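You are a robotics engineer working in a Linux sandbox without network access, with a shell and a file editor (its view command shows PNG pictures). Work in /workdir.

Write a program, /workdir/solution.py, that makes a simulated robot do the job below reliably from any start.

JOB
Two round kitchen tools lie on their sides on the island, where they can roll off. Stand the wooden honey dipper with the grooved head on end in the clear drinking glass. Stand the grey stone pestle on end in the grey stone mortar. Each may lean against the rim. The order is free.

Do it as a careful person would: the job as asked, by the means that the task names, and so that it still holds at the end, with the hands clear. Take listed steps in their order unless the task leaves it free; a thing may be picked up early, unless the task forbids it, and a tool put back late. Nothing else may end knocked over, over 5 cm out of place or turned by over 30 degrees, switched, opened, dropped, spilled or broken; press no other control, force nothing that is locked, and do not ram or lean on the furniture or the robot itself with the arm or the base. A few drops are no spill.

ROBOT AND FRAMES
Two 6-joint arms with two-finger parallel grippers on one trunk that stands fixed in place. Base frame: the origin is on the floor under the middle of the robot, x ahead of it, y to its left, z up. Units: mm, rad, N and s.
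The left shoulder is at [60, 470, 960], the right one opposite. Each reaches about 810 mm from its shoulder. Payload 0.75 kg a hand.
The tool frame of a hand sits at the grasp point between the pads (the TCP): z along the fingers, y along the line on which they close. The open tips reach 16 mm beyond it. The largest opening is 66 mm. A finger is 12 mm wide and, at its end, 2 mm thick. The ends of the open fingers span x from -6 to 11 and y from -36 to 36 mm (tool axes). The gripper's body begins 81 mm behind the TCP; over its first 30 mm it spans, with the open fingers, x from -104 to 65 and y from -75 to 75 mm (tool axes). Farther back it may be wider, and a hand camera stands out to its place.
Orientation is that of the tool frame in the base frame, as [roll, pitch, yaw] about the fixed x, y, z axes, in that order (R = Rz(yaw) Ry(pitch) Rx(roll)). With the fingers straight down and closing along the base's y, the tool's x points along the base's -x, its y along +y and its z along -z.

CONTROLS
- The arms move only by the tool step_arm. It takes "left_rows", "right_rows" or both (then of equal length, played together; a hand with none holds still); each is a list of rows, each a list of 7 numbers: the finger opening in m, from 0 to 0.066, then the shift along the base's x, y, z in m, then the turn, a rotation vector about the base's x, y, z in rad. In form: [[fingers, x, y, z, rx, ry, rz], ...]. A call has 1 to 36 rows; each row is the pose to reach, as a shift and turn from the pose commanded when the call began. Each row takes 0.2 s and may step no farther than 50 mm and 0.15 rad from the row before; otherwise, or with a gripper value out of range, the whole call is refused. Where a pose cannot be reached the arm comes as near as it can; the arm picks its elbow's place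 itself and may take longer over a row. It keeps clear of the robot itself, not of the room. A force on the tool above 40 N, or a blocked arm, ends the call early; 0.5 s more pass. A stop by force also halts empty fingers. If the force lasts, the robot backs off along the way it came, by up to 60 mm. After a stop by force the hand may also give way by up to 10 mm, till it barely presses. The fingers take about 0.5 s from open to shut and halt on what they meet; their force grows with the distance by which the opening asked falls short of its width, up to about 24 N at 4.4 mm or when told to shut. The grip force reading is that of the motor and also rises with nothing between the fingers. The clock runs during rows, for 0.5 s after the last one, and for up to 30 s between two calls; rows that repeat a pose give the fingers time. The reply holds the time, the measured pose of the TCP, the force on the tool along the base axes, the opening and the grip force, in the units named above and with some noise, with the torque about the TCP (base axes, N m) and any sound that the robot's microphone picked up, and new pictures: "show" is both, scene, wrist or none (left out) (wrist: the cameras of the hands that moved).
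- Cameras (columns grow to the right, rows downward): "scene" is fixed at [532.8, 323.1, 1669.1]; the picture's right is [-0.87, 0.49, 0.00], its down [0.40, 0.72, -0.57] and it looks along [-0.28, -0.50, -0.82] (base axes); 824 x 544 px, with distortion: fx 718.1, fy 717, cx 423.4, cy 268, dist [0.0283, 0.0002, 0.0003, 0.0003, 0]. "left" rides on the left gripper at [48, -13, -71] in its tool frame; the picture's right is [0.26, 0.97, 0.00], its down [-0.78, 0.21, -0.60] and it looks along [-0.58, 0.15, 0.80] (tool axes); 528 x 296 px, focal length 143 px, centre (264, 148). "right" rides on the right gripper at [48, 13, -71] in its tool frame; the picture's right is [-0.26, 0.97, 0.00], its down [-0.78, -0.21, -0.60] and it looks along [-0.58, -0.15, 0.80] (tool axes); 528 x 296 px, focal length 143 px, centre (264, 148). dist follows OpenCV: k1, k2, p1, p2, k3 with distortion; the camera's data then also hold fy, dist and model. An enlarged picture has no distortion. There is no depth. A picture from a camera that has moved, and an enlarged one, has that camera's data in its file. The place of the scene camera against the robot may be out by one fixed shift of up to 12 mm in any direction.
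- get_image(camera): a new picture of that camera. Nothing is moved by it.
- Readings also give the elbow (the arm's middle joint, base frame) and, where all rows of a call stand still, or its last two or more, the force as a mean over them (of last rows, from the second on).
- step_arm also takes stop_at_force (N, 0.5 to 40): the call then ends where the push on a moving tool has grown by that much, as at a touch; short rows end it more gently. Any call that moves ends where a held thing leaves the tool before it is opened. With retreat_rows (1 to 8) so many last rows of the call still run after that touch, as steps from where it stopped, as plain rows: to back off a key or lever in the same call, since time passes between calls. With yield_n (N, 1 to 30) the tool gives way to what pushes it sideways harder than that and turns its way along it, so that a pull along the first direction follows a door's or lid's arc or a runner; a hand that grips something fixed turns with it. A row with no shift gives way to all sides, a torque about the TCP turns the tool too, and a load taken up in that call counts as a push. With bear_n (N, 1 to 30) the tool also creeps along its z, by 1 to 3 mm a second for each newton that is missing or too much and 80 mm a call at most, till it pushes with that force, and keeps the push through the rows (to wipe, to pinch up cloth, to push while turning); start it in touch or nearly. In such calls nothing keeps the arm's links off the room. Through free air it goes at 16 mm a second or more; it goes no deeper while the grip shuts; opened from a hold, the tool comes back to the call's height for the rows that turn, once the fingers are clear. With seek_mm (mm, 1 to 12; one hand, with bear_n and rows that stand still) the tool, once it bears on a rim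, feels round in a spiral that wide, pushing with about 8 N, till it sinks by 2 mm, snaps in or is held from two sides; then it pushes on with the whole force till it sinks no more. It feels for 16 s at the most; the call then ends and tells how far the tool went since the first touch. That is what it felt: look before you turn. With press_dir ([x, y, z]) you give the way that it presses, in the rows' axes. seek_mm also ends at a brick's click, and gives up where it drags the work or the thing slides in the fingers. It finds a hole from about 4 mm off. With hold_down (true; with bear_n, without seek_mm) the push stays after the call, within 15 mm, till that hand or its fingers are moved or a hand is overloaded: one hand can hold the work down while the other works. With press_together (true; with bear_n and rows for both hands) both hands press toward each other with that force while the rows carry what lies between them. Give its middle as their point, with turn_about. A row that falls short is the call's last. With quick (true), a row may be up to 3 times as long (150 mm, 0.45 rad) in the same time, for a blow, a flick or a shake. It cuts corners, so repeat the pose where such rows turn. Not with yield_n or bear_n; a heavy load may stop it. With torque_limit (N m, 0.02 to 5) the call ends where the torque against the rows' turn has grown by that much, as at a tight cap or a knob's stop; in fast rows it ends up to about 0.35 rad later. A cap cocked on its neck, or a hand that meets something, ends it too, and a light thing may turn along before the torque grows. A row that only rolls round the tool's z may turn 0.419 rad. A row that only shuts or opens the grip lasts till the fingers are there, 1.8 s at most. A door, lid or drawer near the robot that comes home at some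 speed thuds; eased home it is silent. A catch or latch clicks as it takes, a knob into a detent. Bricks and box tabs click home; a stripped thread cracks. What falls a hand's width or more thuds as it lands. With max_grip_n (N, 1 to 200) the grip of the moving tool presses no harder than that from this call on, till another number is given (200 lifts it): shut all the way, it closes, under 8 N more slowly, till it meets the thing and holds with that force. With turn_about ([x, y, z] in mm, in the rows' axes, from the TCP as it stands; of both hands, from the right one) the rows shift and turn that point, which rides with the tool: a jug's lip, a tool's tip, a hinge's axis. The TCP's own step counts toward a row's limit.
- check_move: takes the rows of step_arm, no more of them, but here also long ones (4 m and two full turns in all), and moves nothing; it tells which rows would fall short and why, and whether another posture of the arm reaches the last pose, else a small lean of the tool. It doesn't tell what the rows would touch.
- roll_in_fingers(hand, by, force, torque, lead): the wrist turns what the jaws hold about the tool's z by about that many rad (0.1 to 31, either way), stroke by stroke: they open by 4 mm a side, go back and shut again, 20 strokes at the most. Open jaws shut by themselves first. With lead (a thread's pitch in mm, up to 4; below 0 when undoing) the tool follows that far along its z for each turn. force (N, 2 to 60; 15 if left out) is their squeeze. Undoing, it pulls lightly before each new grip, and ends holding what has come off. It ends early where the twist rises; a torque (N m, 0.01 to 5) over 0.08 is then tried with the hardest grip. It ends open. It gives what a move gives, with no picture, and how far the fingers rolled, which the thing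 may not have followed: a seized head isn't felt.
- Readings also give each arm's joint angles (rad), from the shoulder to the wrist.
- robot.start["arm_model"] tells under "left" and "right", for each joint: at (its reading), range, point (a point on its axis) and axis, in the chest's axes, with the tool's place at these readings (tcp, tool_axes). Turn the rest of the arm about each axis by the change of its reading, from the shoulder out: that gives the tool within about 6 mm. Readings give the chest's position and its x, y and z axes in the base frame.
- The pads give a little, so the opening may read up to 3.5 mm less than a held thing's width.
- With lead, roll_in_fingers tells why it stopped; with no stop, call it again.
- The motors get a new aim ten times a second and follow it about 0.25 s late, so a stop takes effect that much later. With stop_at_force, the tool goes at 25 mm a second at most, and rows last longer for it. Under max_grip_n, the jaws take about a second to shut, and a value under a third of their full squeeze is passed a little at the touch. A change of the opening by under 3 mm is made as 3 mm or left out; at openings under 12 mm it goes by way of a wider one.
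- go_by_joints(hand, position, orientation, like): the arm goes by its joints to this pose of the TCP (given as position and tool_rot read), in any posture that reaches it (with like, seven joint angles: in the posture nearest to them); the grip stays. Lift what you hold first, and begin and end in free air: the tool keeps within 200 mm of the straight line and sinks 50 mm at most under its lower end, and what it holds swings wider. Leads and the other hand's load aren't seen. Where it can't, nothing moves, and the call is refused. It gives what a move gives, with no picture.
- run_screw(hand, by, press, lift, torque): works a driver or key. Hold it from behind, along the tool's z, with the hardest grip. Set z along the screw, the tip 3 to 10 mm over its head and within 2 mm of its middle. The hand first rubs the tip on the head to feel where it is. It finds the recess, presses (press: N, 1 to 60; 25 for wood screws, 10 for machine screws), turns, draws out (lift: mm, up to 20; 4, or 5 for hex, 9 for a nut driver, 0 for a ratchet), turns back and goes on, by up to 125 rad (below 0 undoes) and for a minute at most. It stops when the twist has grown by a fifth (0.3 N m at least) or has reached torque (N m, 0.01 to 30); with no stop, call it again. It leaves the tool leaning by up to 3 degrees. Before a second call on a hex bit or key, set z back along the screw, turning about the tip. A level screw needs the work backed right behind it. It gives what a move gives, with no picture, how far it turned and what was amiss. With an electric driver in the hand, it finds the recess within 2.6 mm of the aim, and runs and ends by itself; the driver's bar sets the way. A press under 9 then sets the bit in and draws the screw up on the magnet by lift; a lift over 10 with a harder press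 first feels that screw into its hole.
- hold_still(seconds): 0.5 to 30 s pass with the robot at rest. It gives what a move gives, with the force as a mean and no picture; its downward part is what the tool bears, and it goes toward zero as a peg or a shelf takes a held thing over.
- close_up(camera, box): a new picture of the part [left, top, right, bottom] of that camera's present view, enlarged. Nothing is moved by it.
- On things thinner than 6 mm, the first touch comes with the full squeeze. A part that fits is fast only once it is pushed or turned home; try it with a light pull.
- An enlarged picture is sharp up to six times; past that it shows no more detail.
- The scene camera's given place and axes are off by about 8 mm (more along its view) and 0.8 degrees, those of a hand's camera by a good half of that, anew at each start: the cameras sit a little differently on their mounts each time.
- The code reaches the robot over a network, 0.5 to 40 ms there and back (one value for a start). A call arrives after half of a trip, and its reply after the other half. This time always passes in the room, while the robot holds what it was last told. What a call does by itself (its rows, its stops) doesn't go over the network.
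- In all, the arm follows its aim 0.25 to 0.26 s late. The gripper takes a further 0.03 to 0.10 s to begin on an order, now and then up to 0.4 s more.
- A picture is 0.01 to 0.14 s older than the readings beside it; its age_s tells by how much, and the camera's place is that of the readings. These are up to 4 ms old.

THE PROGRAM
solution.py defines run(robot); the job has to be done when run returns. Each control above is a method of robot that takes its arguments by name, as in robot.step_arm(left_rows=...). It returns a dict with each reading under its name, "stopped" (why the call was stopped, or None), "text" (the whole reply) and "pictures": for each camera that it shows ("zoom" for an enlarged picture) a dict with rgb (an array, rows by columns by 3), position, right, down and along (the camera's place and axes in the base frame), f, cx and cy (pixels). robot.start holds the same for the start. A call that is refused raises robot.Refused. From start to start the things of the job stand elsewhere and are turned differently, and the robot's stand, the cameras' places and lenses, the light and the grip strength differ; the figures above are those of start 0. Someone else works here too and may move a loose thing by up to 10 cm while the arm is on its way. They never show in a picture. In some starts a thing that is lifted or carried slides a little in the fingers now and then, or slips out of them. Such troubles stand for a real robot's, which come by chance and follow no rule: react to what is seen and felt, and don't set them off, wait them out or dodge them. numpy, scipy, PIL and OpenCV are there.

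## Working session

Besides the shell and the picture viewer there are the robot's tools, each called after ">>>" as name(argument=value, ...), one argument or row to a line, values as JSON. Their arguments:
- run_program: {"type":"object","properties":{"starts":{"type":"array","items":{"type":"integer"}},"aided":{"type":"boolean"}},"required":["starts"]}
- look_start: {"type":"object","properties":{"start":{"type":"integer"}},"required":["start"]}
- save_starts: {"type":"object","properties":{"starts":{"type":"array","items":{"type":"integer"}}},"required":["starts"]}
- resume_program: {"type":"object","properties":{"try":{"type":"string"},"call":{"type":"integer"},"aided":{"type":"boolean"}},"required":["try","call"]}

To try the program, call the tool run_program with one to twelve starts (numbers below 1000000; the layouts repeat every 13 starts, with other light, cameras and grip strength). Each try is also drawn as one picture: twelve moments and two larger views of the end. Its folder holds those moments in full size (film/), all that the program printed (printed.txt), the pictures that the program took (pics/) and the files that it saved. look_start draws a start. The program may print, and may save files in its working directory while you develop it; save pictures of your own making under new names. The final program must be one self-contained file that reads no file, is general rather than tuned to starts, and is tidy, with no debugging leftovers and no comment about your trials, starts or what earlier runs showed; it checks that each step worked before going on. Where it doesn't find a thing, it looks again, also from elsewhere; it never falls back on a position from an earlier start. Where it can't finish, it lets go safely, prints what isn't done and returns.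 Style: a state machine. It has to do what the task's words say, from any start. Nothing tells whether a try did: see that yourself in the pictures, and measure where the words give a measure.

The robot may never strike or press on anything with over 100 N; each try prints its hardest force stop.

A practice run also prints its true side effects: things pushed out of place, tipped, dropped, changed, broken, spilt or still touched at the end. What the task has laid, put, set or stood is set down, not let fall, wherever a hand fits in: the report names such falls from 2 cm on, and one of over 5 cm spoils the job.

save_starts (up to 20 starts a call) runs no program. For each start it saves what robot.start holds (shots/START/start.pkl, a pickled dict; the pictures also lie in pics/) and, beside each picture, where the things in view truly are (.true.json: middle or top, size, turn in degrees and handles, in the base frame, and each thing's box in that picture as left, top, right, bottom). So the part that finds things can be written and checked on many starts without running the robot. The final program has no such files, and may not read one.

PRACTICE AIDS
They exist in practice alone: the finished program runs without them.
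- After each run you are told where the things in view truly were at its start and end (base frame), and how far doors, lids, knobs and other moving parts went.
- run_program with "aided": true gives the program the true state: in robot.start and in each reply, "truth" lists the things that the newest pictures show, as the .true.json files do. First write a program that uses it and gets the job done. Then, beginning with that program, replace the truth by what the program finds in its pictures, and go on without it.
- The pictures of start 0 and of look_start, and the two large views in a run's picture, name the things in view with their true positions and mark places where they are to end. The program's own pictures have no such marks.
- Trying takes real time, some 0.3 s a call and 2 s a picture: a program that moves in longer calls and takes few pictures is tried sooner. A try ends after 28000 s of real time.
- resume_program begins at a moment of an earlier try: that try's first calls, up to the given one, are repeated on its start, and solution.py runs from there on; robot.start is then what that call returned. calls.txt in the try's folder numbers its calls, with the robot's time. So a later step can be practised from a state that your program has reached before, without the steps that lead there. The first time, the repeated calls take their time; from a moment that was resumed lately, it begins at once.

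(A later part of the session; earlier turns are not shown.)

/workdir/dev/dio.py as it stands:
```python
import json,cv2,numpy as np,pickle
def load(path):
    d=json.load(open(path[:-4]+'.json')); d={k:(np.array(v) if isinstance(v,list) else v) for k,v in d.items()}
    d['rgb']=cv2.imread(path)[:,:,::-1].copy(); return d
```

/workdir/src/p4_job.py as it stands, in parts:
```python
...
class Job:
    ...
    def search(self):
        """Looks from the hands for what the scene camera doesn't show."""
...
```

```bash
cd /workdir && cat src/p2_plan.py && cat src/p3_robot.py
```

```text
# ---------------------------------------------------------------- reach and room

SHOULDER = {"left": vec(60, 470, 960), "right": vec(60, -470, 960)}
UPPER_ARM, FOREARM, HAND, ELBOW_OFFSET = 305.9, 300.0, 199.7, 0.1974
JOINT_LOW = np.array([-3.054, -1.815, 0.035, -3.054, 0.1, -3.054])
JOINT_HIGH = np.array([3.054, 1.221, 3.106, 3.054, 2.199, 3.054])
FLANGE = about(1, np.pi / 2)
FINGERS_DOWN = about(0, np.pi)
HOVER, LOW, OVER_RIM = 105.0, 35.0, 42.0
CLUTTER_TOP = TABLE + 105.0


def forward(hand, q):
    """The tool's pose and the elbow's place at joint angles q."""
    swivel = about(2, q[..., 0])
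    elbow = SHOULDER[hand] + (swivel @ about(1, q[..., 1] + ELBOW_OFFSET))[..., 2] * UPPER_ARM
    forearm = swivel @ about(1, q[..., 1] + q[..., 2] - np.pi / 2)
    rot = forearm @ about(0, q[..., 3]) @ about(1, q[..., 4]) @ about(0, q[..., 5]) @ FLANGE
    return Pose(elbow + forearm[..., 0] * FOREARM + rot[..., 2] * HAND, rot), elbow


def inverse(hand, pose):
    """The joint angles for a pose, and its slack to the arm's limits (below 0: out of reach)."""
    wrist = pose.at - pose.rot[..., 2] * HAND - SHOULDER[hand]
    span, rise = size(wrist), np.arctan2(wrist[..., 2], size(flat(wrist)))
    upper, lower = (np.arccos(np.clip((a * a + span * span - b * b) / (2 * a * span), -1, 1))
                    for a, b in ((UPPER_ARM, FOREARM), (FOREARM, UPPER_ARM)))
    forearm = about(2, bearing(wrist)) @ about(1, lower - rise)
    m = np.swapaxes(forearm, -1, -2) @ pose.rot @ FLANGE.T
    q = vec(bearing(wrist), np.pi / 2 - rise - upper - ELBOW_OFFSET, upper + lower + ELBOW_OFFSET,
            np.arctan2(m[..., 1, 0], -m[..., 2, 0]), np.arccos(np.clip(m[..., 0, 0], -1, 1)),
            np.arctan2(m[..., 0, 1], m[..., 0, 2]))
    to_limits = 2 * np.minimum(q - JOINT_LOW, JOINT_HIGH - q).min(axis=-1)
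    return q, np.minimum(to_limits, (UPPER_ARM + FOREARM - span) / 100)


def slack(hand, *poses):
    return np.min([inverse(hand, pose)[1] for pose in poses], axis=0)


def strain(hand, *poses):
    """A cost that grows as the poses near the arm's limits, and is endless beyond them."""
    spare = slack(hand, *poses)
    return np.where(spare > 0.05, 250 * (0.45 - spare).clip(0) ** 2, np.inf)


def hand_balls(gap):
    """Rows of x, y, z, radius that fill the hand, in tool axes."""
    finger = [(-1, 1, 14, 2), (8, 1, 14, 2), (-3, 4, 0, 5), (9, 4, 0, 5), (-8, 7, -18, 7),
              (13, 7, -18, 7), (-12, 12, -38, 11), (16, 12, -38, 11), (-16, 15, -58, 14), (16, 15, -58, 14)]
    fingers = [(x, side * (gap / 2 + y), z, r) for side in (-1, 1) for x, y, z, r in finger]
    rail = [(x, y, -96, 15) for x in (-16, 16) for y in np.linspace(-62, 62, 7)]
    cameras = [(57, -15, -81, 14), (57, 15, -81, 14), (38, 0, -88, 15)]
    cameras += [(x, y, z, 18) for x, z in ((-72, -122), (-101, -120), (-100, -137)) for y in (-8, 8)]
    return np.array(fingers + rail + cameras + [(0, 0, z, 38) for z in (-135, -170, -200)], float)


def screened(points, eye, hand, pose, gap):
    """Which points the hand at this pose, or its forearm, hides from the eye."""
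    balls = hand_balls(gap)
    elbow = forward(hand, inverse(hand, pose)[0])[1][..., None, :]
    centres = pose.to_base(balls[:, :3])
    forearm = elbow + np.linspace(0, 0.85, 6)[:, None] * (centres[..., -1:, :] - elbow)
    centres = np.concatenate([centres, forearm], axis=-2) - eye
    radii = np.concatenate([balls[:, 3] + 3, np.full(6, 42.0)])
    along = unit(points - eye) @ np.swapaxes(centres, -1, -2)
    aside = (centres ** 2).sum(axis=-1)[..., None, :] - along ** 2
    return ((aside < radii ** 2) & (along < size(points - eye)[..., None] + 5)).any(axis=-1)


@dataclass
class Room:
    """The island: upright posts (x, y, top, radius), a map of gaps to clutter, its near edge's x."""
    posts: np.ndarray
    clutter: np.ndarray
    edge: float

    def clearance(self, poses, balls, table_above=0.0):
        """The least gap of the balls to anything; those up to table_above in size may touch the top."""
        points, radii = poses.to_base(balls[:, :3]), balls[:, 3]
        x, y, z = np.moveaxis(points, -1, 0)
        i, j = (np.clip((v - grid[0]) / MAP_STEP, 0, len(grid) - 1).astype(int)
                for v, grid in ((x, MAP_X), (y, MAP_Y)))
        sides = [(self.clutter[i, j], CLUTTER_TOP)]
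        sides += [(np.hypot(x - px, y - py) - radius, top) for px, py, top, radius in self.posts]
        gaps = np.where(radii > table_above, z - TABLE, np.inf)
        for aside, top in sides:
            gaps = np.minimum(gaps, np.where((aside > 0) & (z > top), np.hypot(aside, z - top),
                                             np.maximum(aside, z - top)))
        return (gaps - radii).min(axis=-1)


# ---------------------------------------------------------------- planning

@dataclass
class Stand:
    """How a held rod is stood up: the hand's pose while the rod hangs over the pot."""
    merit: float
    over: Pose


@dataclass(frozen=True)
class Grip:
    """How a hand takes a lying rod.

    side: +1 with the head toward the tool's x, else -1. s: the distance from the head's tip.
    tilt: of the fingers toward the head; roll: about the rod; skew: about the vertical.
    draw: how far the hovering hand stays back toward its shoulder."""
    hand: str
    side: int
    s: float
    tilt: float
    gap: float = WIDEST
    roll: float = 0.0
    skew: float = 0.0
    draw: float = 0.0

    def pose(self, rod, line):
        """The hand's pose round the rod, with the fingertips on the island."""
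        yaw = bearing(-line.axis) + self.skew + (0.0 if self.side > 0 else np.pi)
        rot = about(2, yaw) @ FINGERS_DOWN @ about(0, self.roll) @ about(1, self.side * self.tilt)
        tips = vec(np.array([-5, 5])[:, None], np.array([-1, 1]) * (rod.radius(self.s) + 1), 16)
        lowest = (rot[..., 2, :] @ tips.reshape(4, 3).T).min(axis=-1)
        depth = (line.at(self.s)[2] + lowest - TABLE) / rot[..., 2, 2]
        return Pose(line.at(self.s) - apply(rot, PAD + vec(0, 0, depth)), rot)

    def hover(self, pose):
        return pose.shifted(UP * HOVER + unit(flat(SHOULDER[self.hand] - pose.at))
                            * np.asarray(self.draw)[..., None])

    def rate(self, rod, line, room):
        """The merit of this grip, or minus infinity where it can't be made."""
        pose = self.pose(rod, line)
        low, hover = pose.shifted(UP * LOW), self.hover(pose)
        way = [pose, low, Pose((low.at + hover.at) / 2, pose.rot)]
        free = np.min([room.clearance(p, hand_balls(self.gap), 8.0) for p in way], axis=0)
        merit = (np.minimum(free, 24) - strain(self.hand, pose, low, hover) - 0.03 * self.draw
                 - (25 if rod.wooden else 15) * np.abs(self.roll) - 30 * np.abs(self.skew)
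                 - 0.15 * (WIDEST - self.gap))
        return np.where(free > 1, merit, -np.inf)


def held_line(pose, line):
    """A rod in tool axes, once the fingers have shut on it and squared it."""
    own = pose.own(line)
    return Line(own.tip * [1, 0, 1], unit(own.axis * [1, 0, 1]))


def seat(rod, axis, rim):
    """The middle of a rod's head when it stands along axis in its pot, with its handle on the rim."""
    pot, upright = rod.pot, axis[..., 2:]
    depth = pot.height - pot.floor - rod.head[0] * upright
    handle = (depth * np.sqrt(1 - upright ** 2) + rod.radius(85)) / upright
    play = 0.7 * (pot.bore - rod.head[1])
    return rim - UP * depth + unit(flat(axis) + [1e-6, 0, 0]) * np.clip(pot.bore - handle, -play, play)


def plan_stand(hand, rod, held, rim, room, eye, near=None):
    """The best way to stand the held rod in the pot with that rim, or None.

    Where the hand is over the pot already, near is its pose."""
    turn, veer = np.array(list(product(np.radians(np.arange(-75, 76, 15)),
                                       np.radians([0, -45, 45, -90, 90, 180])))).T
    heading = bearing(rim - SHOULDER[hand]) + turn
    axis = np.cos(rod.lean) * UP + np.sin(rod.lean) * level(heading + veer)
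    rot = frame(axis, level(heading)) @ frame(held.axis, UP).T
    head = seat(rod, axis, rim)
    leant = Pose(head - apply(rot, held.at(rod.head[0])), rot)
    down = leant.shifted(flat(rim - head))
    over = down.shifted(UP * (rod.pot.height - rod.pot.floor + OVER_RIM))
    balls = hand_balls(2 * rod.radius(110) + 16)
    free = np.min([room.clearance(pose, balls) for pose in (down, leant)], axis=0)
    shown = 1 - screened(over.to_base(held.at(np.linspace(5, 85, 6))), eye, hand, over, 20).mean(axis=-1)
    merit = (np.minimum(free, 24) - strain(hand, over, leant, leant.shifted(withdrawal(leant)))
             + 14 * shown - 2 * np.abs(turn) - 5 * np.abs(np.sin(veer)) - 1.5 * np.abs(veer))
    if near is not None:
        merit -= 25 * size(turn_between(near.rot, rot))
    merit = np.where(free > 1, merit, -np.inf)
    k = merit.argmax()
    return Stand(merit[k], over[k]) if np.isfinite(merit[k]) else None


def withdrawal(pose):
    """The shift that takes the open fingers off a standing rod."""
    return UP * 15 - pose.rot[..., 2] * 65


def plan_grip(rod, line, rim, room, eye, like=None):
    """The best grip on the lying rod from which it can be stood in its pot, or None.

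    With like, the grip keeps that one's hand and side."""
    roll, skew, draw = np.array(list(product((0, -0.15, 0.15, -0.3, 0.3, -0.45, 0.45),
                                             (0, -0.12, 0.12), (0, 35, 70)))).T
    best, best_merit = None, -np.inf
    ways = product(SHOULDER, (1, -1)) if like is None else [(like.hand, like.side)]
    for (hand, side), s, tilt in product(ways, rod.grips, (-0.3, -0.15, 0.0, 0.17, 0.34, 0.5)):
        plain = Grip(hand, side, s, tilt)
        choices = [replace(plain, gap=gap, roll=roll, skew=skew, draw=draw) for gap in rod.gaps]
        merits = np.array([choice.rate(rod, line, room) for choice in choices])
        if not np.isfinite(merits.max()):
            continue
        stand = plan_stand(hand, rod, held_line(plain.pose(rod, line), line), rim, room, eye)
        if stand is None:
            continue
        overhang = (s - rod.grips[0]) * (0.25 if rod.wooden else 1.2)
        merit = merits.max() + stand.merit + 6 * side - overhang - 4 * abs(tilt - 0.25)
        if merit > best_merit:
            g, k = np.unravel_index(merits.argmax(), merits.shape)
            best_merit, best = merit, replace(choices[g], roll=roll[k], skew=skew[k], draw=draw[k])
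    return best


def plan_lift(hand, rod, pose, held, room):
    """Where to lift a rod to: up, and away from the island's edge as far as the room allows."""
    inward, draw = np.array(list(product((0, 20, 40, 60), (0, 35, 70)))).T
    aside = vec(inward, 0, 0) + unit(flat(SHOULDER[hand] - pose.at)) * draw[:, None]
    rots = np.broadcast_to(pose.rot, (len(aside), 3, 3))
    middle, top = (Pose(pose.at + (aside + UP * HOVER) * share, rots) for share in (0.5, 1.0))
    free = np.minimum(room.clearance(middle, hand_balls(30)),
                      room.clearance(Pose(pose.at + aside, rots), rod.balls(held), np.inf))
    inside = rod.middle(top.carrying(held))[:, 0] - room.edge
    return top[np.argmax(np.minimum(free, 35) + 200 * np.minimum(slack(hand, top), 0.15)
                         + 0.3 * np.minimum(inside, 120) - 0.05 * size(aside))]


def plan_swing(hand, start, end, room, load=None):
    """A long way between two poses, arched over what stands about; a load stays over the island."""
    t = np.linspace(0, 1, 401)[:, None]
    arch = np.sqrt(np.sin(np.pi * t).clip(0))
    q = (1 - t) * inverse(hand, start)[0] + t * inverse(hand, end)[0]
    ways = [(900 * lift, forward(hand, q - arch * [0, lift, 0, 0, 0, 0])[0])
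            for lift in (0.0, 0.06, 0.12, 0.2, 0.3, 0.45)]
    balls, rots = hand_balls(WIDEST), ways[0][1].rot
    if load is not None:
        balls, centre = np.vstack([hand_balls(30), load]), load[:, :3].mean(axis=0)
        straight = (1 - t) * start.to_base(centre) + t * end.to_base(centre) - apply(rots, centre)
        ways += [(2 * lift + inward, Pose(straight + arch * [inward, 0, lift], rots))
                 for lift, inward in product((0, 30, 60, 100), (0, 30))]

    def cost(way):
        effort, poses = way[0], way[1][::10]
        joints, spare = inverse(hand, poses)
        effort += np.sum((40 - room.clearance(poses, balls)).clip(0) ** 2 + (30 - 100 * spare).clip(0) ** 2)
        if load is not None:
            drooped = Pose(poses.at, np.broadcast_to(np.eye(3), poses.rot.shape))
            head = np.array([[0, 0, -size(load[0, :3]), load[0, 3]]])
            effort += np.sum((20 - room.clearance(drooped, head, np.inf)).clip(0) ** 2)
            effort += 0.05 * np.sum((room.edge + 110 - poses.carrying(Line(centre, UP)).tip[:, 0]).clip(0) ** 2)
        awkward = spare.min() < min(spare[0], spare[-1], 0.05) - 0.01 or abs(np.diff(joints, axis=0)).max() > 0.5
        return effort + 1e6 * awkward

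    return min(ways, key=cost)[1]


# ---------------------------------------------------------------- the robot

DEAD_BAND = np.array([0.005, 0.034, 0.008, 0.0, 0.0, 0.0])


class Setback(Exception):
    """A step did not work; the message says how."""


class Arm:
    """One arm with its fingers and its camera."""

    def __init__(self, robot, hand):
        self.robot, self.hand, self.readings = robot, hand, robot.start
        self.gap, self.sides = self.opening, np.zeros(6)
        self.mount = fit_mount(View(robot.start["pictures"][hand]), self.pose, self.gap)
        self.parked = Pose(vec(280, 450 * np.sign(SHOULDER[hand][1]), 1170), about(2, np.pi) @ FINGERS_DOWN)

    @property
    def pose(self):
        return Pose(np.array(self.readings[self.hand + "_position"], float),
                    Rotation.from_euler("xyz", self.readings[self.hand + "_tool_rot"]).as_matrix())

    @property
    def opening(self):
        return float(self.readings[self.hand + "_opening"])

    def look(self):
        picture = self.robot.get_image(camera=self.hand)["pictures"][self.hand]
        return View(picture, self.pose.rot @ self.mount)

    def past_friction(self, poses):
        """The poses to ask for: a joint that turns back has to be taken across its dead band."""
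        last = inverse(self.hand, self.pose)[0]
        begun, extra, asked = self.sides.copy(), np.zeros(6), []
        for pose in poses:
            q = inverse(self.hand, pose)[0]
            moved = abs(q - last) > 0.003
            self.sides, last = np.where(moved, np.sign(q - last), self.sides), np.where(moved, q, last)
            extra += np.clip((self.sides - begun) * DEAD_BAND / 2 - extra, -0.02, 0.02)
            plain, past = forward(self.hand, q)[0], forward(self.hand, q + extra)[0]
            asked.append(Pose(pose.at + past.at - plain.at, past.rot @ plain.rot.T @ pose.rot))
        return asked

    def follow(self, poses):
        self.play(self.past_friction(poses + poses[-1:]))

    def play(self, poses):
        """Asks for the poses, a row each."""
        origin, rows = self.pose, []
        for k, pose in enumerate(poses):
            turn = turn_between(origin.rot, pose.rot)
            rows.append([float(v) for v in (self.gap / 1000, *(pose.at - origin.at) / 1000, *turn)])
            if len(rows) == 36 or size(turn) > 2.8 or k == len(poses) - 1:
                self.readings = self.robot.step_arm(**{self.hand + "_rows": rows})
                if self.readings["stopped"]:
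                    self.sides = np.zeros(6)
                    raise Setback(self.readings["stopped"])
                origin, rows = pose, []

    def move(self, goal, step=15.0):
        """Goes along a straight line."""
        start = self.pose
        shift, turn = goal.at - start.at, turn_between(start.rot, goal.rot)
        count = int(max(size(shift) / step, size(turn) / 0.08)) + 1
        self.follow([Pose(start.at + shift * t, turned(turn * t) @ start.rot)
                     for t in np.arange(1, count + 1) / count])

    def bring(self, point, target, step=15.0):
        """Shifts a point (tool axes) across and down to a target, making up for the soft joints."""
        for _ in range(3):
            short = np.minimum(target - self.pose.to_base(point), [np.inf, np.inf, 0.0])
            if size(short * [1, 1, 0.5]) < 3:
                break
            self.move(self.pose.shifted(short), step)

    def swing(self, goal, room, load=None):
        """Goes a longer way; load is the balls of what it carries, in tool axes."""
        way = plan_swing(self.hand, self.pose, goal, room, load)
        turns = size(turn_between(way.rot[:-1], way.rot[1:]))
        progress = np.cumsum(np.maximum(size(np.diff(way.at, axis=0)) / 32, turns / 0.115))
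        count = int(progress[-1] * (1.55 if load is None else 1.9)) + 3
        t = np.arange(1, count + 1) / count
        eased = (t - np.sin(2 * np.pi * t) / (4 * np.pi)) * progress[-1]
        self.follow([way[k + 1] for k in np.searchsorted(progress, eased - 1e-9)])

    def fingers(self, gap, rows=1):
        self.gap = float(np.clip(gap, 0, WIDEST))
        self.play([self.pose] * (rows + 1))

    def sink(self, lowest):
        """Sinks in short steps to a height, or till the hand stays put. Returns its lag at the end."""
        lags, patience = [0.0], 3
        while patience and sum(lags) < 32 and self.pose.at[2] > lowest + 1.5:
            before = self.pose
            step = min(5.0, before.at[2] - lowest)
            self.move(before.shifted(-UP * step), step=3.0)
            lags.append(step - (before.at[2] - self.pose.at[2]))
            patience = 1 if lags[-1] < 0.72 * step else patience - 1
        return sum(lags[-2:])

    def touch_down(self, lowest):
        """Sinks till the hand rests on something, and takes the push off again."""
        lag = self.sink(lowest)
        if lag > 3:
            self.play([self.pose.shifted(UP * lag)])

    def ease_up(self, by):
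        """Raises a resting hand a little, feeling its way across the joints' dead band."""
        rest = self.pose
        for step in [7.0] + [2.5] * 9:
            self.play([self.pose.shifted(UP * step)])
            if self.pose.at[2] > rest.at[2] + by:
                break
        self.sides = np.sign(inverse(self.hand, rest.shifted(UP * 5))[0] - inverse(self.hand, rest)[0])

    def rise(self, height):
        """Goes up to a height, drawing back toward the shoulder as far as the reach needs."""
        pose = self.pose
        if pose.at[2] < height - 10:
            goals = [pose.shifted(UP * (height - pose.at[2]) + unit(flat(SHOULDER[self.hand] - pose.at)) * draw)
                     for draw in (0, 30, 60, 90)]
            self.move(max(goals, key=lambda goal: min(slack(self.hand, goal), 0.05)))

    def park(self, room):
        if size(self.parked.at - self.pose.at) > 40:
            self.rise(TABLE + 125)
            self.gap = WIDEST
            self.swing(self.parked, room)


class Scene:
    """The fixed camera; bias is how far it has been found to sit off its given place."""

    def __init__(self, robot):
        self.robot, self.bias = robot, np.zeros(3)

    @property
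    def fixed(self):
        return View(self.robot.start["pictures"]["scene"], self.bias)

    def look(self):
        return View(self.robot.get_image(camera="scene")["pictures"]["scene"], self.bias)

    def zoom(self, point, radius=110.0):
        view = self.fixed
        half = radius * view.scale(point)
        middle = np.clip(view.project(point), half, view.extent - half)
        box = [int(v) for v in (*(middle - half), *(middle + half))]
        return View(self.robot.close_up(camera="scene", box=box)["pictures"]["zoom"], self.bias)
```

```bash
cd /workdir && cat src/p4_job.py && cat dev/trace.py && cat dev/ed.py && cat build.sh && cat dev/sum.py
```

```text
# ---------------------------------------------------------------- the job

TRIES = 12
SURE = 0.8
LOOKOUTS = ((350, 230), (350, -230), (480, -260), (480, 260), (400, -60), (400, 470), (400, -470))


def first_sure(fits):
    """The first of the (thing, support) pairs that is sure, else the best that is seen."""
    best = None, SEEN
    for fit in fits:
        if fit[1] > SURE:
            return fit
        best = max(best, fit, key=lambda pair: pair[1])
    return best


class Job:
    """The state machine: each state is a method that returns the next one."""

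    def __init__(self, robot):
        self.robot, self.scene = robot, Scene(robot)
        self.arms = {hand: Arm(robot, hand) for hand in SHOULDER}
        self.clutter, self.edge = np.full((len(MAP_X), len(MAP_Y)), 500.0), 0.0
        self.rims, self.lying, self.standing = {}, {}, {}
        self.searched, self.taken, self.released = set(), set(), set()
        self.tries, self.trouble = Counter(), {}
        self.rod = self.grip = self.arm = self.held = self.hanging = self.mismatch = None
        self.fumbles = 0

    def run(self):
        state = self.survey
        for _ in range(400):
            try:
                state = state()
            except (Setback, self.robot.Refused) as setback:
                print(f"{state.__name__}: {setback}")
                self.trouble[self.rod] = str(setback)
                state = self.recover
            if state is None:
                break
        for rod in RODS:
            if rod in self.standing:
                print(f"The {rod.name} stands in the {rod.pot.name}.")
            else:
                print(f"NOT DONE: the {rod.name} is not seen standing in the {rod.pot.name}"
                      f" ({self.trouble.get(rod, 'not reached')}).")

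    def room(self, without=None):
        posts = [(*rim, pot.radius) for pot, rim in self.rims.items()]
        for rod, line in {**self.lying, **self.standing}.items():
            if rod is not without:
                posts += [(x, y, z + r, r) for x, y, z, r in rod.balls(line)]
        return Room(np.array(posts), self.clutter, self.edge)

    def holding(self):
        return self.held is not None and self.arm.opening > self.rod.radius(120) * 0.8

    def correct_bias(self, by):
        """Shifts the scene camera, and with it all that was found in its pictures."""
        self.scene.bias, self.edge = self.scene.bias + by, self.edge + by[0]
        self.rims = {pot: rim + by for pot, rim in self.rims.items()}
        for lines in (self.lying, self.standing):
            lines.update({rod: line.shifted(by) for rod, line in lines.items()})

    # ------------------------------------------------------------ finding things

    def find_pot(self, pot, view, closer):
        def guesses():
            if pot in self.rims:
                yield self.rims[pot]
            yield from guess_pots(view, pot)

        fits = (fit_pot(closer(guess), pot, guess, 7.0) for guess in guesses() if view.shows(guess))
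        return next((rim for rim, support in fits if support > SEEN), None)

    def find_lying(self, rod, view, closer, hidden):
        def fits():
            for guess in guess_rods(view, rod):
                near = closer(rod.middle(guess))
                turned_round = lying(rod, *rod.middle(guess)[:2], bearing(guess.axis))
                line, support = max((fit_lying(near, rod, line, (10.0, 0.12, 1.0, 0.01), hidden)
                                     for line in (guess, turned_round)), key=lambda fit: fit[1])
                if all(size(flat(rod.middle(line) - rim)) > pot.bore for pot, rim in self.rims.items()):
                    yield line, support

        return first_sure(fits())

    def find_rod(self, rod, view):
        """Notes where the scene camera shows the rod: standing in its pot, or lying."""
        self.standing.pop(rod, None)
        self.lying.pop(rod, None)
        rim = self.rims.get(rod.pot)
        upright, support = None, 0.0
        if rod in self.taken and rim is not None:
            upright, support = fit_standing(self.scene.zoom(rim), rod, rim)
            support += 0.12 if rod in self.released else -0.2
        if support < 0.95:
            mortar = self.rims.get(MORTAR)
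            line, rival = self.find_lying(rod, view, self.scene.zoom,
                                          None if mortar is None else behind_wall(view.eye, mortar, MORTAR))
            if rival > support:
                if line is not None:
                    self.lying[rod] = line
                return
        self.standing[rod] = upright

    def missing(self):
        return ([pot for pot in (MORTAR, GLASS) if pot not in self.rims]
                + [rod for rod in RODS if rod not in self.lying and rod not in self.standing])

    def sight(self, spread, allowed):
        """Looks at the lying rod from the hand. Returns whether it lies where it was thought to."""
        rod, arm, view = self.rod, self.arm, self.arm.look()
        thought = self.lying[rod]
        line, support = fit_lying(view, rod, thought, (spread, 0.12, 4.0, 0.04),
                                  behind_fingers(view, arm.pose, arm.opening))
        if support < SEEN:
            raise Setback(f"the {rod.name} is not under the hand")
        shift = flat(line.at(self.grip.s) - thought.at(self.grip.s))
        if size(shift) > allowed or line.axis @ thought.axis < np.cos(0.25):
            if rod not in self.searched:
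                self.mismatch = rod, thought, shift
                return False
        elif rod not in self.searched:
            self.correct_bias(shift)
        self.lying[rod] = line
        return True

    def look_at_hold(self, needed=SURE):
        """Measures, with the hand's own camera, how the rod sits in the fingers."""
        rod, arm = self.rod, self.arm
        if not self.holding():
            raise Setback(f"the {rod.name} has left the fingers")
        held, support = fit_held(arm.look(), rod, arm.pose, arm.opening + 2, self.held)
        if support > needed:
            self.held = held

    def look_at_hanging(self):
        """Measures the held rod and the rim under it in one scene picture. Returns the rod's place."""
        rod, arm, pot = self.rod, self.arm, self.rod.pot
        view, pose = self.scene.zoom(self.rims[pot] + UP * 40, 135.0), arm.pose
        walled = behind_wall(view.eye, self.rims[pot], pot)

        def covered(points):
            return screened(points, view.eye, arm.hand, pose, arm.opening)

        rim, support = fit_pot(view, pot, self.rims[pot], 5.0, covered)
        if support > SEEN:
            self.rims[pot] = rim
        hanging, support = fit_hanging(view, rod, pose, self.held,
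                                       covered if pot.clear else lambda points: covered(points) | walled(points))
        self.hanging = hanging if support > SEEN else self.held
        return pose.carrying(self.hanging)

    def bring_over(self, held, near=None):
        rod, room = self.rod, self.room(self.rod)
        stand = plan_stand(self.arm.hand, rod, held, self.rims[rod.pot], room, self.scene.fixed.eye, near)
        if stand is None:
            raise Setback(f"no room or reach at the {rod.pot.name}")
        self.arm.swing(stand.over, room, rod.balls(held))

    # ------------------------------------------------------------ states

    def survey(self):
        """With both arms aside, finds the pots and the rods in the scene picture."""
        for arm in self.arms.values():
            arm.park(self.room())
        view = self.scene.look()
        for pot in (MORTAR, GLASS):
            rim = self.find_pot(pot, view, self.scene.zoom)
            self.rims.pop(pot, None)
            if rim is not None:
                self.rims[pot] = rim
        for rod in RODS:
            self.find_rod(rod, view)
        self.searched.clear()
        self.clutter, self.edge = clutter_gaps(view, self.room().posts), island_edge(view)
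        if self.mismatch is not None:
            (rod, thought, shift), self.mismatch = self.mismatch, None
            if rod in self.lying and size(self.lying[rod].tip - thought.tip) < 6 and size(shift) < 70:
                self.correct_bias(shift)
        return self.search if self.missing() else self.choose

    def search(self):
        """Looks from the hands for what the scene camera doesn't show."""
        for x, y in LOOKOUTS:
            wanted = [thing for thing in self.missing() if self.tries[thing] < TRIES]
            if not wanted:
                break
            arm = self.arms["left" if y > 0 else "right"]
            arm.swing(Pose(vec(x, y, TABLE + 215), arm.parked.rot), self.room())
            view = arm.look()
            covered = behind_fingers(view, arm.pose, arm.opening)
            for thing in wanted:
                if isinstance(thing, Pot):
                    found, places = self.find_pot(thing, view, lambda _: view), self.rims
                else:
                    found, places = self.find_lying(thing, view, lambda _: view, covered)[0], self.lying
                if found is not None:
                    places[thing] = found
                    self.searched.add(thing)
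            arm.park(self.room())
        for thing in self.missing():
            self.tries[thing] += TRIES // 2
            self.trouble[thing] = "not found"
        return self.choose

    def choose(self):
        """Picks a rod that still lies, and a grip for it."""
        for rod in RODS:
            if rod in self.lying and rod.pot in self.rims and self.tries[rod] < TRIES:
                grip = plan_grip(rod, self.lying[rod], self.rims[rod.pot], self.room(rod), self.scene.fixed.eye)
                if grip is not None:
                    self.rod, self.grip, self.arm = rod, grip, self.arms[grip.hand]
                    self.tries[rod] += 1
                    return self.approach
                self.trouble[rod] = "no room or reach to take it"
        if any(self.tries[thing] < TRIES for thing in self.missing()):
            return self.survey
        return None

    def approach(self):
        """Hovers over the rod and makes sure that it is still there."""
        rod, arm, grip = self.rod, self.arm, self.grip
        arm.gap = grip.gap
        arm.swing(grip.hover(grip.pose(rod, self.lying[rod])), self.room())
        if not self.sight(18.0, 20.0):
            return self.survey
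        grip = plan_grip(rod, self.lying[rod], self.rims[rod.pot], self.room(rod), self.scene.fixed.eye, grip)
        if grip is None:
            return self.survey
        self.grip, arm.gap = grip, grip.gap
        return self.aim

    def aim(self):
        """Comes down close over the rod and looks once more."""
        self.arm.move(self.grip.pose(self.rod, self.lying[self.rod]).shifted(UP * LOW))
        return self.grasp if self.sight(8.0, 22.0) else self.survey

    def grasp(self):
        """Feels for the island's top, narrows the fingers just over it, and shuts them on the handle."""
        rod, arm, line = self.rod, self.arm, self.lying[self.rod]
        pose, width = self.grip.pose(rod, line), 2 * rod.radius(self.grip.s)
        early = abs(self.grip.roll) * (arm.gap - width) / 2
        arm.move(pose.shifted(UP * (early + 22)))
        arm.bring(PAD, pose.to_base(PAD) + UP * (early + 10))
        arm.touch_down(pose.at[2] - 14)
        touched = arm.pose.at[2]
        if touched > pose.at[2] + early + 12:
            raise Setback("the fingers don't get down to the island")
        arm.ease_up(1.8)
        arm.fingers(width + 6)
        arm.sink(touched - early + (-0.8 if rod.wooden else 3.0))
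        arm.fingers(0, rows=3)
        if not 0.5 * width < arm.opening < width + 7:
            raise Setback(f"the fingers missed the handle of the {rod.name}")
        self.held, self.fumbles = held_line(Pose(vec(*arm.pose.at[:2], pose.at[2]), arm.pose.rot), line), 0
        self.taken.add(rod)
        self.released.discard(rod)
        return self.lift

    def lift(self):
        """Lifts the rod off the island and looks how it sits in the fingers."""
        arm = self.arm
        goal = plan_lift(arm.hand, self.rod, arm.pose, self.held, self.room(self.rod))
        arm.move(arm.pose.shifted(UP * 15), step=8.0)
        arm.move(goal, step=12.0)
        self.look_at_hold(SEEN)
        return self.carry

    def carry(self):
        """Turns the rod head down over its pot."""
        self.bring_over(self.held)
        return self.line_up

    def line_up(self):
        """Brings the head over the pot's middle, at the lean with which the rod is to stand."""
        rod, arm = self.rod, self.arm
        for _ in range(4):
            self.look_at_hold()
            line = self.look_at_hanging()
            aside = size(flat(line.at(rod.head[0]) - self.rims[rod.pot]))
            if aside < 20 and abs(np.arccos(line.axis[2]) - rod.lean) < 0.1:
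                return self.lower
            self.bring_over(self.hanging, near=arm.pose)
        raise Setback(f"the {rod.name} doesn't come to hang over the {rod.pot.name}")

    def lower(self):
        """Lowers the head through the rim and makes sure that it is inside."""
        rod, arm, pot = self.rod, self.arm, self.rod.pot
        head, above = self.hanging.at(rod.head[0]), self.rims[pot] + UP * rod.head[0]
        arm.bring(head, above + UP * 22)
        for depth in (12.0, pot.height - pot.floor - 30):
            arm.move(arm.pose.shifted(above - UP * depth - arm.pose.to_base(head)), step=8.0)
        self.look_at_hold()
        line, rim = self.look_at_hanging(), self.rims[pot]
        if line.tip[2] > rim[2] - 20 or size(flat(line.at(rod.head[0]) - rim)) > pot.bore - 5 or line.axis[2] < 0.8:
            raise Setback(f"the {rod.name} didn't go into the {pot.name}")
        return self.set_down

    def set_down(self):
        """Moves the handle up to the rim and sets the head on the bottom."""
        rod, arm = self.rod, self.arm
        target = seat(rod, arm.pose.carrying(self.hanging).axis, self.rims[rod.pot])
        head = self.hanging.at(rod.head[0])
        arm.bring(head, target + UP * 24, step=5.0)
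        arm.touch_down(arm.pose.at[2] - arm.pose.to_base(head)[2] + target[2] - 16)
        return self.release

    def release(self):
        """Eases the fingers open and draws them off the rod."""
        arm, width = self.arm, self.arm.opening
        self.standing[self.rod] = arm.pose.carrying(self.hanging)
        self.lying.pop(self.rod)
        self.released.add(self.rod)
        self.held = None
        arm.fingers(width + 5, rows=2)
        arm.fingers(width + 18)
        arm.move(arm.pose.shifted(withdrawal(arm.pose)), step=10.0)
        arm.rise(TABLE + 200)
        return self.survey

    def recover(self):
        """After a setback: a rod that is still held is tried again or laid back; empty fingers open."""
        self.fumbles += 1
        if self.holding() and self.fumbles < 6:
            return self.back_off
        self.held = None
        if self.arm is not None and self.arm.gap < self.grip.gap:
            self.arm.fingers(self.grip.gap)
        return self.survey

    def back_off(self):
        """Takes the held rod up, clear of the rims."""
        lowest = self.arm.pose.carrying(self.held).tip[2]
        self.arm.rise(self.arm.pose.at[2] + TABLE + self.rod.pot.height + 30 - lowest)
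        return self.carry if self.fumbles < 3 else self.lay_down

    def lay_down(self):
        """Lays the rod back where it was taken."""
        rod, arm = self.rod, self.arm
        pose = self.grip.pose(rod, self.lying[rod])
        arm.swing(self.grip.hover(pose), self.room(rod), rod.balls(self.held))
        arm.move(pose.shifted(UP * 15), step=8.0)
        arm.touch_down(pose.at[2] - 3)
        self.held = None
        arm.fingers(self.grip.gap)
        return self.survey


def run(robot):
    Job(robot).run()


# ======== dev tracing (not part of the final program)
import pickle as _pk, time as _tm, traceback as _tb
_LOG=[]; _TR={}; _J=[None]; _N=[0]
def _say(*a):
    t=' '.join(str(np.round(x,2).tolist()) if isinstance(x,(np.ndarray,np.floating,float)) else str(x) for x in a)
    open('trace.txt','a').write(t+'\n')
class _Spy:
    def __init__(s,r): s._r=r; s.start=r.start; s.Refused=r.Refused
    def __getattr__(s,n):
        def f(**kw):
            r=getattr(s._r,n)(**kw); _N[0]+=1
            for t in r.get('truth') or []:
                if 'centre' in t: _TR[t['name']]=t
            _LOG.append((n,kw,{k:v for k,v in r.items() if k not in('pictures','text')}))
            if n=='step_arm':
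                h='left' if 'left_rows' in kw else 'right'; rows=kw[h+'_rows']
                _say('   ',_N[0],'t',r['time_s'],h[0],len(rows),'rows',np.round(np.array(rows[-1][:4])*1000,0),'->',r[h+'_position'],'F',r[h+'_force'],'op',r[h+'_opening'],(r['stopped'] or '')[-45:],'SHORT '+r['text'][:300].replace('\n',' ') if 'short' in r['text'] else '',*[k for k in kw if 'rows' not in k])
            elif r.get('pictures'): _say('   ',_N[0],n,kw)
            return r
        return f
_K=[0]
def _draw(view,pts,name,sup):
    im=np.ascontiguousarray(view.rgb.astype(np.uint8)[:,:,::-1])
    for u in view.project(pts).reshape(-1,2):
        if np.abs(u).max()<5000: cv2.circle(im,tuple(u.round().astype(int).tolist()),1 if im.shape[1]<600 else 2,(0,0,255),-1)
    t=f'{_K[0]} c{_N[0]} {name} {sup:.2f}'; k=im.shape[1]/700; cv2.putText(im,t,(4,int(26*k)),0,k,(0,0,0),5); cv2.putText(im,t,(4,int(26*k)),0,k,(0,255,255),2)
    cv2.imwrite(f'fit{_K[0]:03d}_{name}.jpg',im); _K[0]+=1
def _wrapfit(name):
    f=globals()[name]
    def g(view,thing,*a,**k):
        r,sup=f(view,thing,*a,**k)
        if isinstance(thing,Pot):
            _draw(view,r+thing.radius*level(np.arange(0,6.3,.12)),name[4:],sup); t=_TR.get('tumbler' if thing.clear else 'mortar')
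            _say('  fit',_K[0]-1,name,thing.name,r.round(),'sup',sup,'err',(r-t['centre'])[:2].round() if t else '')
        else:
            line=a[0].carrying(r) if name in('fit_held','fit_hanging') else r; t=_TR.get(thing.name)
            _draw(view,rod_outline(thing,Line(line.tip[None],line.axis[None]),view.eye)[0],name[4:],sup)
            x=('s %.0f z0 %.0f tilt %.0f'%((PAD-r.tip)@r.axis,r.at((PAD-r.tip)@r.axis)[2],np.degrees(np.arcsin(-r.axis[2])))) if name in('fit_held','fit_hanging') else ''
            _say('  fit',_K[0]-1,name,thing.name,thing.middle(line).round(),'yaw %.0f lean %.0f'%(np.degrees(bearing(-line.axis)),np.degrees(np.arccos(line.axis[2]))),x,'sup',sup,'err',(thing.middle(line)-t['centre']).round() if t else '')
        return r,sup
    globals()[name]=g
for _n in('fit_pot','fit_lying','fit_held','fit_hanging','fit_standing'): _wrapfit(_n)
def _wrapstate(name):
    f=getattr(Job,name)
    def g(self):
        _say('STATE',name,self.rod and self.rod.name,self.grip if name=='approach' else '','bias',self.scene.bias.round())
        try: return f(self)
        except Exception as e: _say('  !!',repr(e)); raise
    g.__name__=name; setattr(Job,name,g)
for _n in[n for n in 'survey search choose approach aim grasp lift set_down carry line_up lower release recover lay_down back_off'.split() if hasattr(Job,n)]: _wrapstate(_n)
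def run(robot):
    try:
        j=Job(_Spy(robot)); j.run()
        print({r.name[:3]:int(np.degrees(np.arccos(l.axis[2]))) for r,l in j.standing.items()},'cpu %.0f'%_tm.process_time())
    except Exception: _say(_tb.format_exc()); print(_tb.format_exc()[-500:])
    finally: _pk.dump(_LOG,open('log.pkl','wb'))
def sub(f,a,b,n=1):
    f='/workdir/src/'+[x for x in __import__('os').listdir('/workdir/src') if x.startswith(f)][0]
    s=open(f).read(); assert s.count(a)>=1,(f,a); open(f,'w').write(s.replace(a,b) if n==0 else s.replace(a,b,n))
def between(f,a,z,b):
    f='/workdir/src/'+[x for x in __import__('os').listdir('/workdir/src') if x.startswith(f)][0]
    s=open(f).read(); i=s.index(a); j=s.index(z,i+1); open(f,'w').write(s[:i]+b+s[j:])
#!/bin/bash
# ./build.sh [dev]  -> solution.py
cd /workdir; cat src/p*.py > solution.py; [ "$1" = dev ] && cat dev/trace.py >> solution.py; python -c "import solution" && wc -l solution.py
import sys,glob,pickle,numpy as np,re
for run in sorted(sum([glob.glob(f'/workdir/runs/{a}*') for a in sys.argv[1:]],[])):
    T=open(run+'/trace.txt').read().split('\n'); st=''; out=[]; z=None
    for l in T:
        w=l.split()
        if l.startswith('STATE'):
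            st=w[1]; rod=w[2][:3]
            if st=='lift': out.append('|'+rod)
            if st=='release': out.append('rel' + ('(touch)' if touched else '(free)'))
            touched=False
        elif 'fit_held' in l or 'fit_hanging' in l:
            m=re.search(r'lean (\d+) s (\d+) z0 (\S+) tilt (\S+) sup (\S+) err (.*)',l); e=m[6].replace('.0','').replace(' ','')
            if 'fit_hanging' in l: out.append(f'L{m[1]}{e}')
            elif st=='lift': out.append(f's{m[2]}t{m[4]}/{m[5]}')
        elif '!!' in l: out.append('!'+st)
        elif ' 1 rows' in l and st=='set_down': touched=True
        if 'SHORT' in l: out.append('SHORT')
    print(run.split('start')[1],' '.join(out))
```

```bash
cd /workdir && cat dev/cases.py t15.py; cat t9.py; python - <<'E'
import glob,re,collections
d=collections.defaultdict(list)
for run in sorted(glob.glob('runs/01[0-4]*')):
    st=''
    for l in open(run+'/trace.txt'):
        w=l.split()
        if l.startswith('STATE'): st=w[1]
        elif 'fit_lying' in l and st in('approach','aim'):
            d[st,w[3]].append((float(re.search(r'sup (\S+)',l)[1]),run[5:]))
for k,v in d.items():
    v.sort(); print(k,len(v),[(a,b) for a,b in v if a<0.85], 'median',v[len(v)//2][0])
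E
```

```text
"""held/hanging cases from dev runs"""
import sys,glob,re,pickle,numpy as np; sys.path.insert(0,'/workdir/dev')
from dio import *
def cases(G,kind,*prefix):
    for run in sorted(sum([glob.glob(f'/workdir/runs/{a}*') for a in prefix],[])):
        L=pickle.load(open(run+'/log.pkl','rb')); files=sorted(f for f in glob.glob(run+'/pics/*.png') if '000_' not in f)
        shots=[k for k,(n,kw,r) in enumerate(L) if n in('get_image','close_up')]
        if len(files)!=len(shots): print('skip',run,len(files),len(shots)); continue
        file=dict(zip(shots,files)); mounts={}; TR={}; truth={}
        for k,(n,kw,r) in enumerate(L):
            for t in r.get('truth') or []:
                if 'centre' in t: TR[t['name']]=np.array(t['centre'])
            truth[k]=dict(TR)
        call=0; st=''; bias=0
        for l in open(run+'/trace.txt'):
            w=l.split()
            if l.startswith('STATE'): st=w[1]; bias=np.array(eval(l[l.rindex('bias')+4:]))
            elif w and w[0].isdigit(): call=int(w[0])-1
            elif kind in l:
                rod=G['DIPPER'] if 'honey' in l else G['PESTLE']
                n,kw,r=[x for x in L[:call] if x[0]=='step_arm'][-1]; h='left' if 'left_rows' in kw else 'right'
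                pose=G['Pose'](np.array(r[h+'_position']),G['Rotation'].from_euler('xyz',r[h+'_tool_rot']).as_matrix())
                if h not in mounts:
                    S=pickle.load(open(f'/workdir/shots/{run.split("start")[1]}/start.pkl','rb'))
                    P0=G['Pose'](np.array(S[h+'_position']),G['Rotation'].from_euler('xyz',S[h+'_tool_rot']).as_matrix())
                    mounts[h]=G['fit_mount'](G['View'](load(run+f'/pics/000_{h}.png')),P0,S[h+'_opening'])
                yield dict(run=run[14:],state=st,rod=rod,hand=h,pose=pose,gap=r[h+'_opening'],file=file[call],mount=mounts[h],bias=bias,line=l,truth=truth[call])
import sys; sys.path.insert(0,'dev')
from cases import *; from mont import mont
exec(''.join(open(f).read() for f in sorted(glob.glob('src/p[012]*.py'))))
C=[c for c in cases(globals(),'fit_held','010','011','012','013','014') if c['rod'] is DIPPER]
pickle.dump([{k:(v if k not in('rod','pose') else (v.at,v.rot) if k=='pose' else v.name) for k,v in c.items()} for c in C],open('/tmp/dip.pkl','wb'))
ims=[]
for c in C:
    if c['state']=='line_up' and len(ims)<40 and (not ims or last!=c['run']):
        last=c['run']; v=View(load(c['file']),c['pose'].rot@c['mount']); u=v.project(c['pose'].to_base(vec(0,0,11))).astype(int)
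        ims.append(np.ascontiguousarray(v.rgb.astype(np.uint8)[u[1]-50:u[1]+60,u[0]-30:u[0]+30,::-1]))
mont(ims,13,'m.png',110); print(len(C))
import sys,time,glob; sys.path.insert(0,'dev')
from dio import *; from layouts import layout
exec(''.join(open(f).read() for f in sorted(glob.glob('src/p[012]*.py'))))
rng=np.random.default_rng(1)
def setup(s,rod,move):
    o=layout(s); eye=np.array(pickle.load(open(f'shots/{s}/start.pkl','rb'))['pictures']['scene']['position'])
    pots={GLASS:vec(*o['tumbler'][0][:2],992),MORTAR:vec(*o['mortar'][0][:2],990)}
    L={r:lying(r,*o[r.name][0][:2],np.radians(o[r.name][1])) for r in RODS}
    posts=[(*c,p.radius) for p,c in pots.items()]+[(x,y,z+r,r) for k in RODS if k is not rod for x,y,z,r in k.balls(L[k])]
    room=Room(np.array(posts),np.hypot(MAP_X[:,None]-706,MAP_Y+46)-95,270)
    line=L[rod]
    while move:
        d=rng.uniform(-90,90,2); line=lying(rod,*(np.array(o[rod.name][0][:2])+d),np.radians(o[rod.name][1])+rng.normal()*.6)
        if rod.balls(line)[:,0].min()>290 and room.clearance(Pose(np.zeros(3),np.eye(3)),rod.balls(line),99)>2: break
    return line,pots[rod.pot],room,eye
def stand(g,rod,held,rim,room,eye):
    st=plan_stand(g.hand,rod,held,rim,room,eye)
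    if st is None: return -1,-1,-1
    ax=st.over.carrying(held).axis; leant=Pose(seat(rod,ax,rim)-apply(st.over.rot,held.at(rod.head[0])),st.over.rot)
    return room.clearance(leant,hand_balls(2*rod.radius(110)+16)),slack(g.hand,st.over),1-screened(st.over.to_base(held.at(np.linspace(5,85,6))),eye,g.hand,st.over,20).mean()
def info(rod,line,rim,room,eye):
    g=plan_grip(rod,line,rim,room,eye)
    if g is None: return None,
    P=g.pose(rod,line); held=held_line(P,line); ax=apply(about(1,-g.side*0.8),held.axis); sw=Line(held.at(g.s)-ax*g.s,ax)
    return g,room.clearance(P,hand_balls(g.gap),8),slack(g.hand,P,P.shifted(UP*LOW),g.hover(P)),*stand(g,rod,held,rim,room,eye),*(stand(g,rod,sw,rim,room,eye) if rod is PESTLE else (0,0,0))
for s in range(13):
    for rod in RODS:
        t=time.time(); g,*v=info(rod,*setup(s,rod,False))
        print(s,rod.name[:3],g.hand[0],g.side,*[float(x) for x in(g.s,g.tilt,g.gap,g.roll,g.skew,g.draw)],'| %.0f %.2f | %.0f %.2f %.1f | %.0f %.2f %.1f'%tuple(v))
print(time.time()-t)
if len(sys.argv)>1:
  for rod in RODS:
    R=[info(rod,*setup(s%13,rod,True)) for s in range(78)]
    print(rod.name,'none',sum(r[0] is None for r in R),'side-',sum(r[0] is not None and r[0].side<0 for r in R)); print(np.percentile([r[1:] for r in R if r[0]],[2,10,25],axis=0).round(2))
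('approach', 'pestle') 47 [] median 0.94
('aim', 'pestle') 39 [(0.0, '011_start14'), (0.29, '012_start21')] median 0.94
('approach', 'honey') 57 [(0.06, '011_start14'), (0.06, '011_start14'), (0.06, '011_start14'), (0.06, '011_start14'), (0.06, '011_start14'), (0.06, '011_start14'), (0.06, '011_start14'), (0.06, '011_start14'), (0.08, '011_start14'), (0.09, '011_start14'), (0.1, '011_start14'), (0.83, '013_start20')] median 0.94
('aim', 'honey') 46 [(0.23, '010_start11'), (0.28, '012_start20'), (0.63, '014_start22')] median 0.93
```

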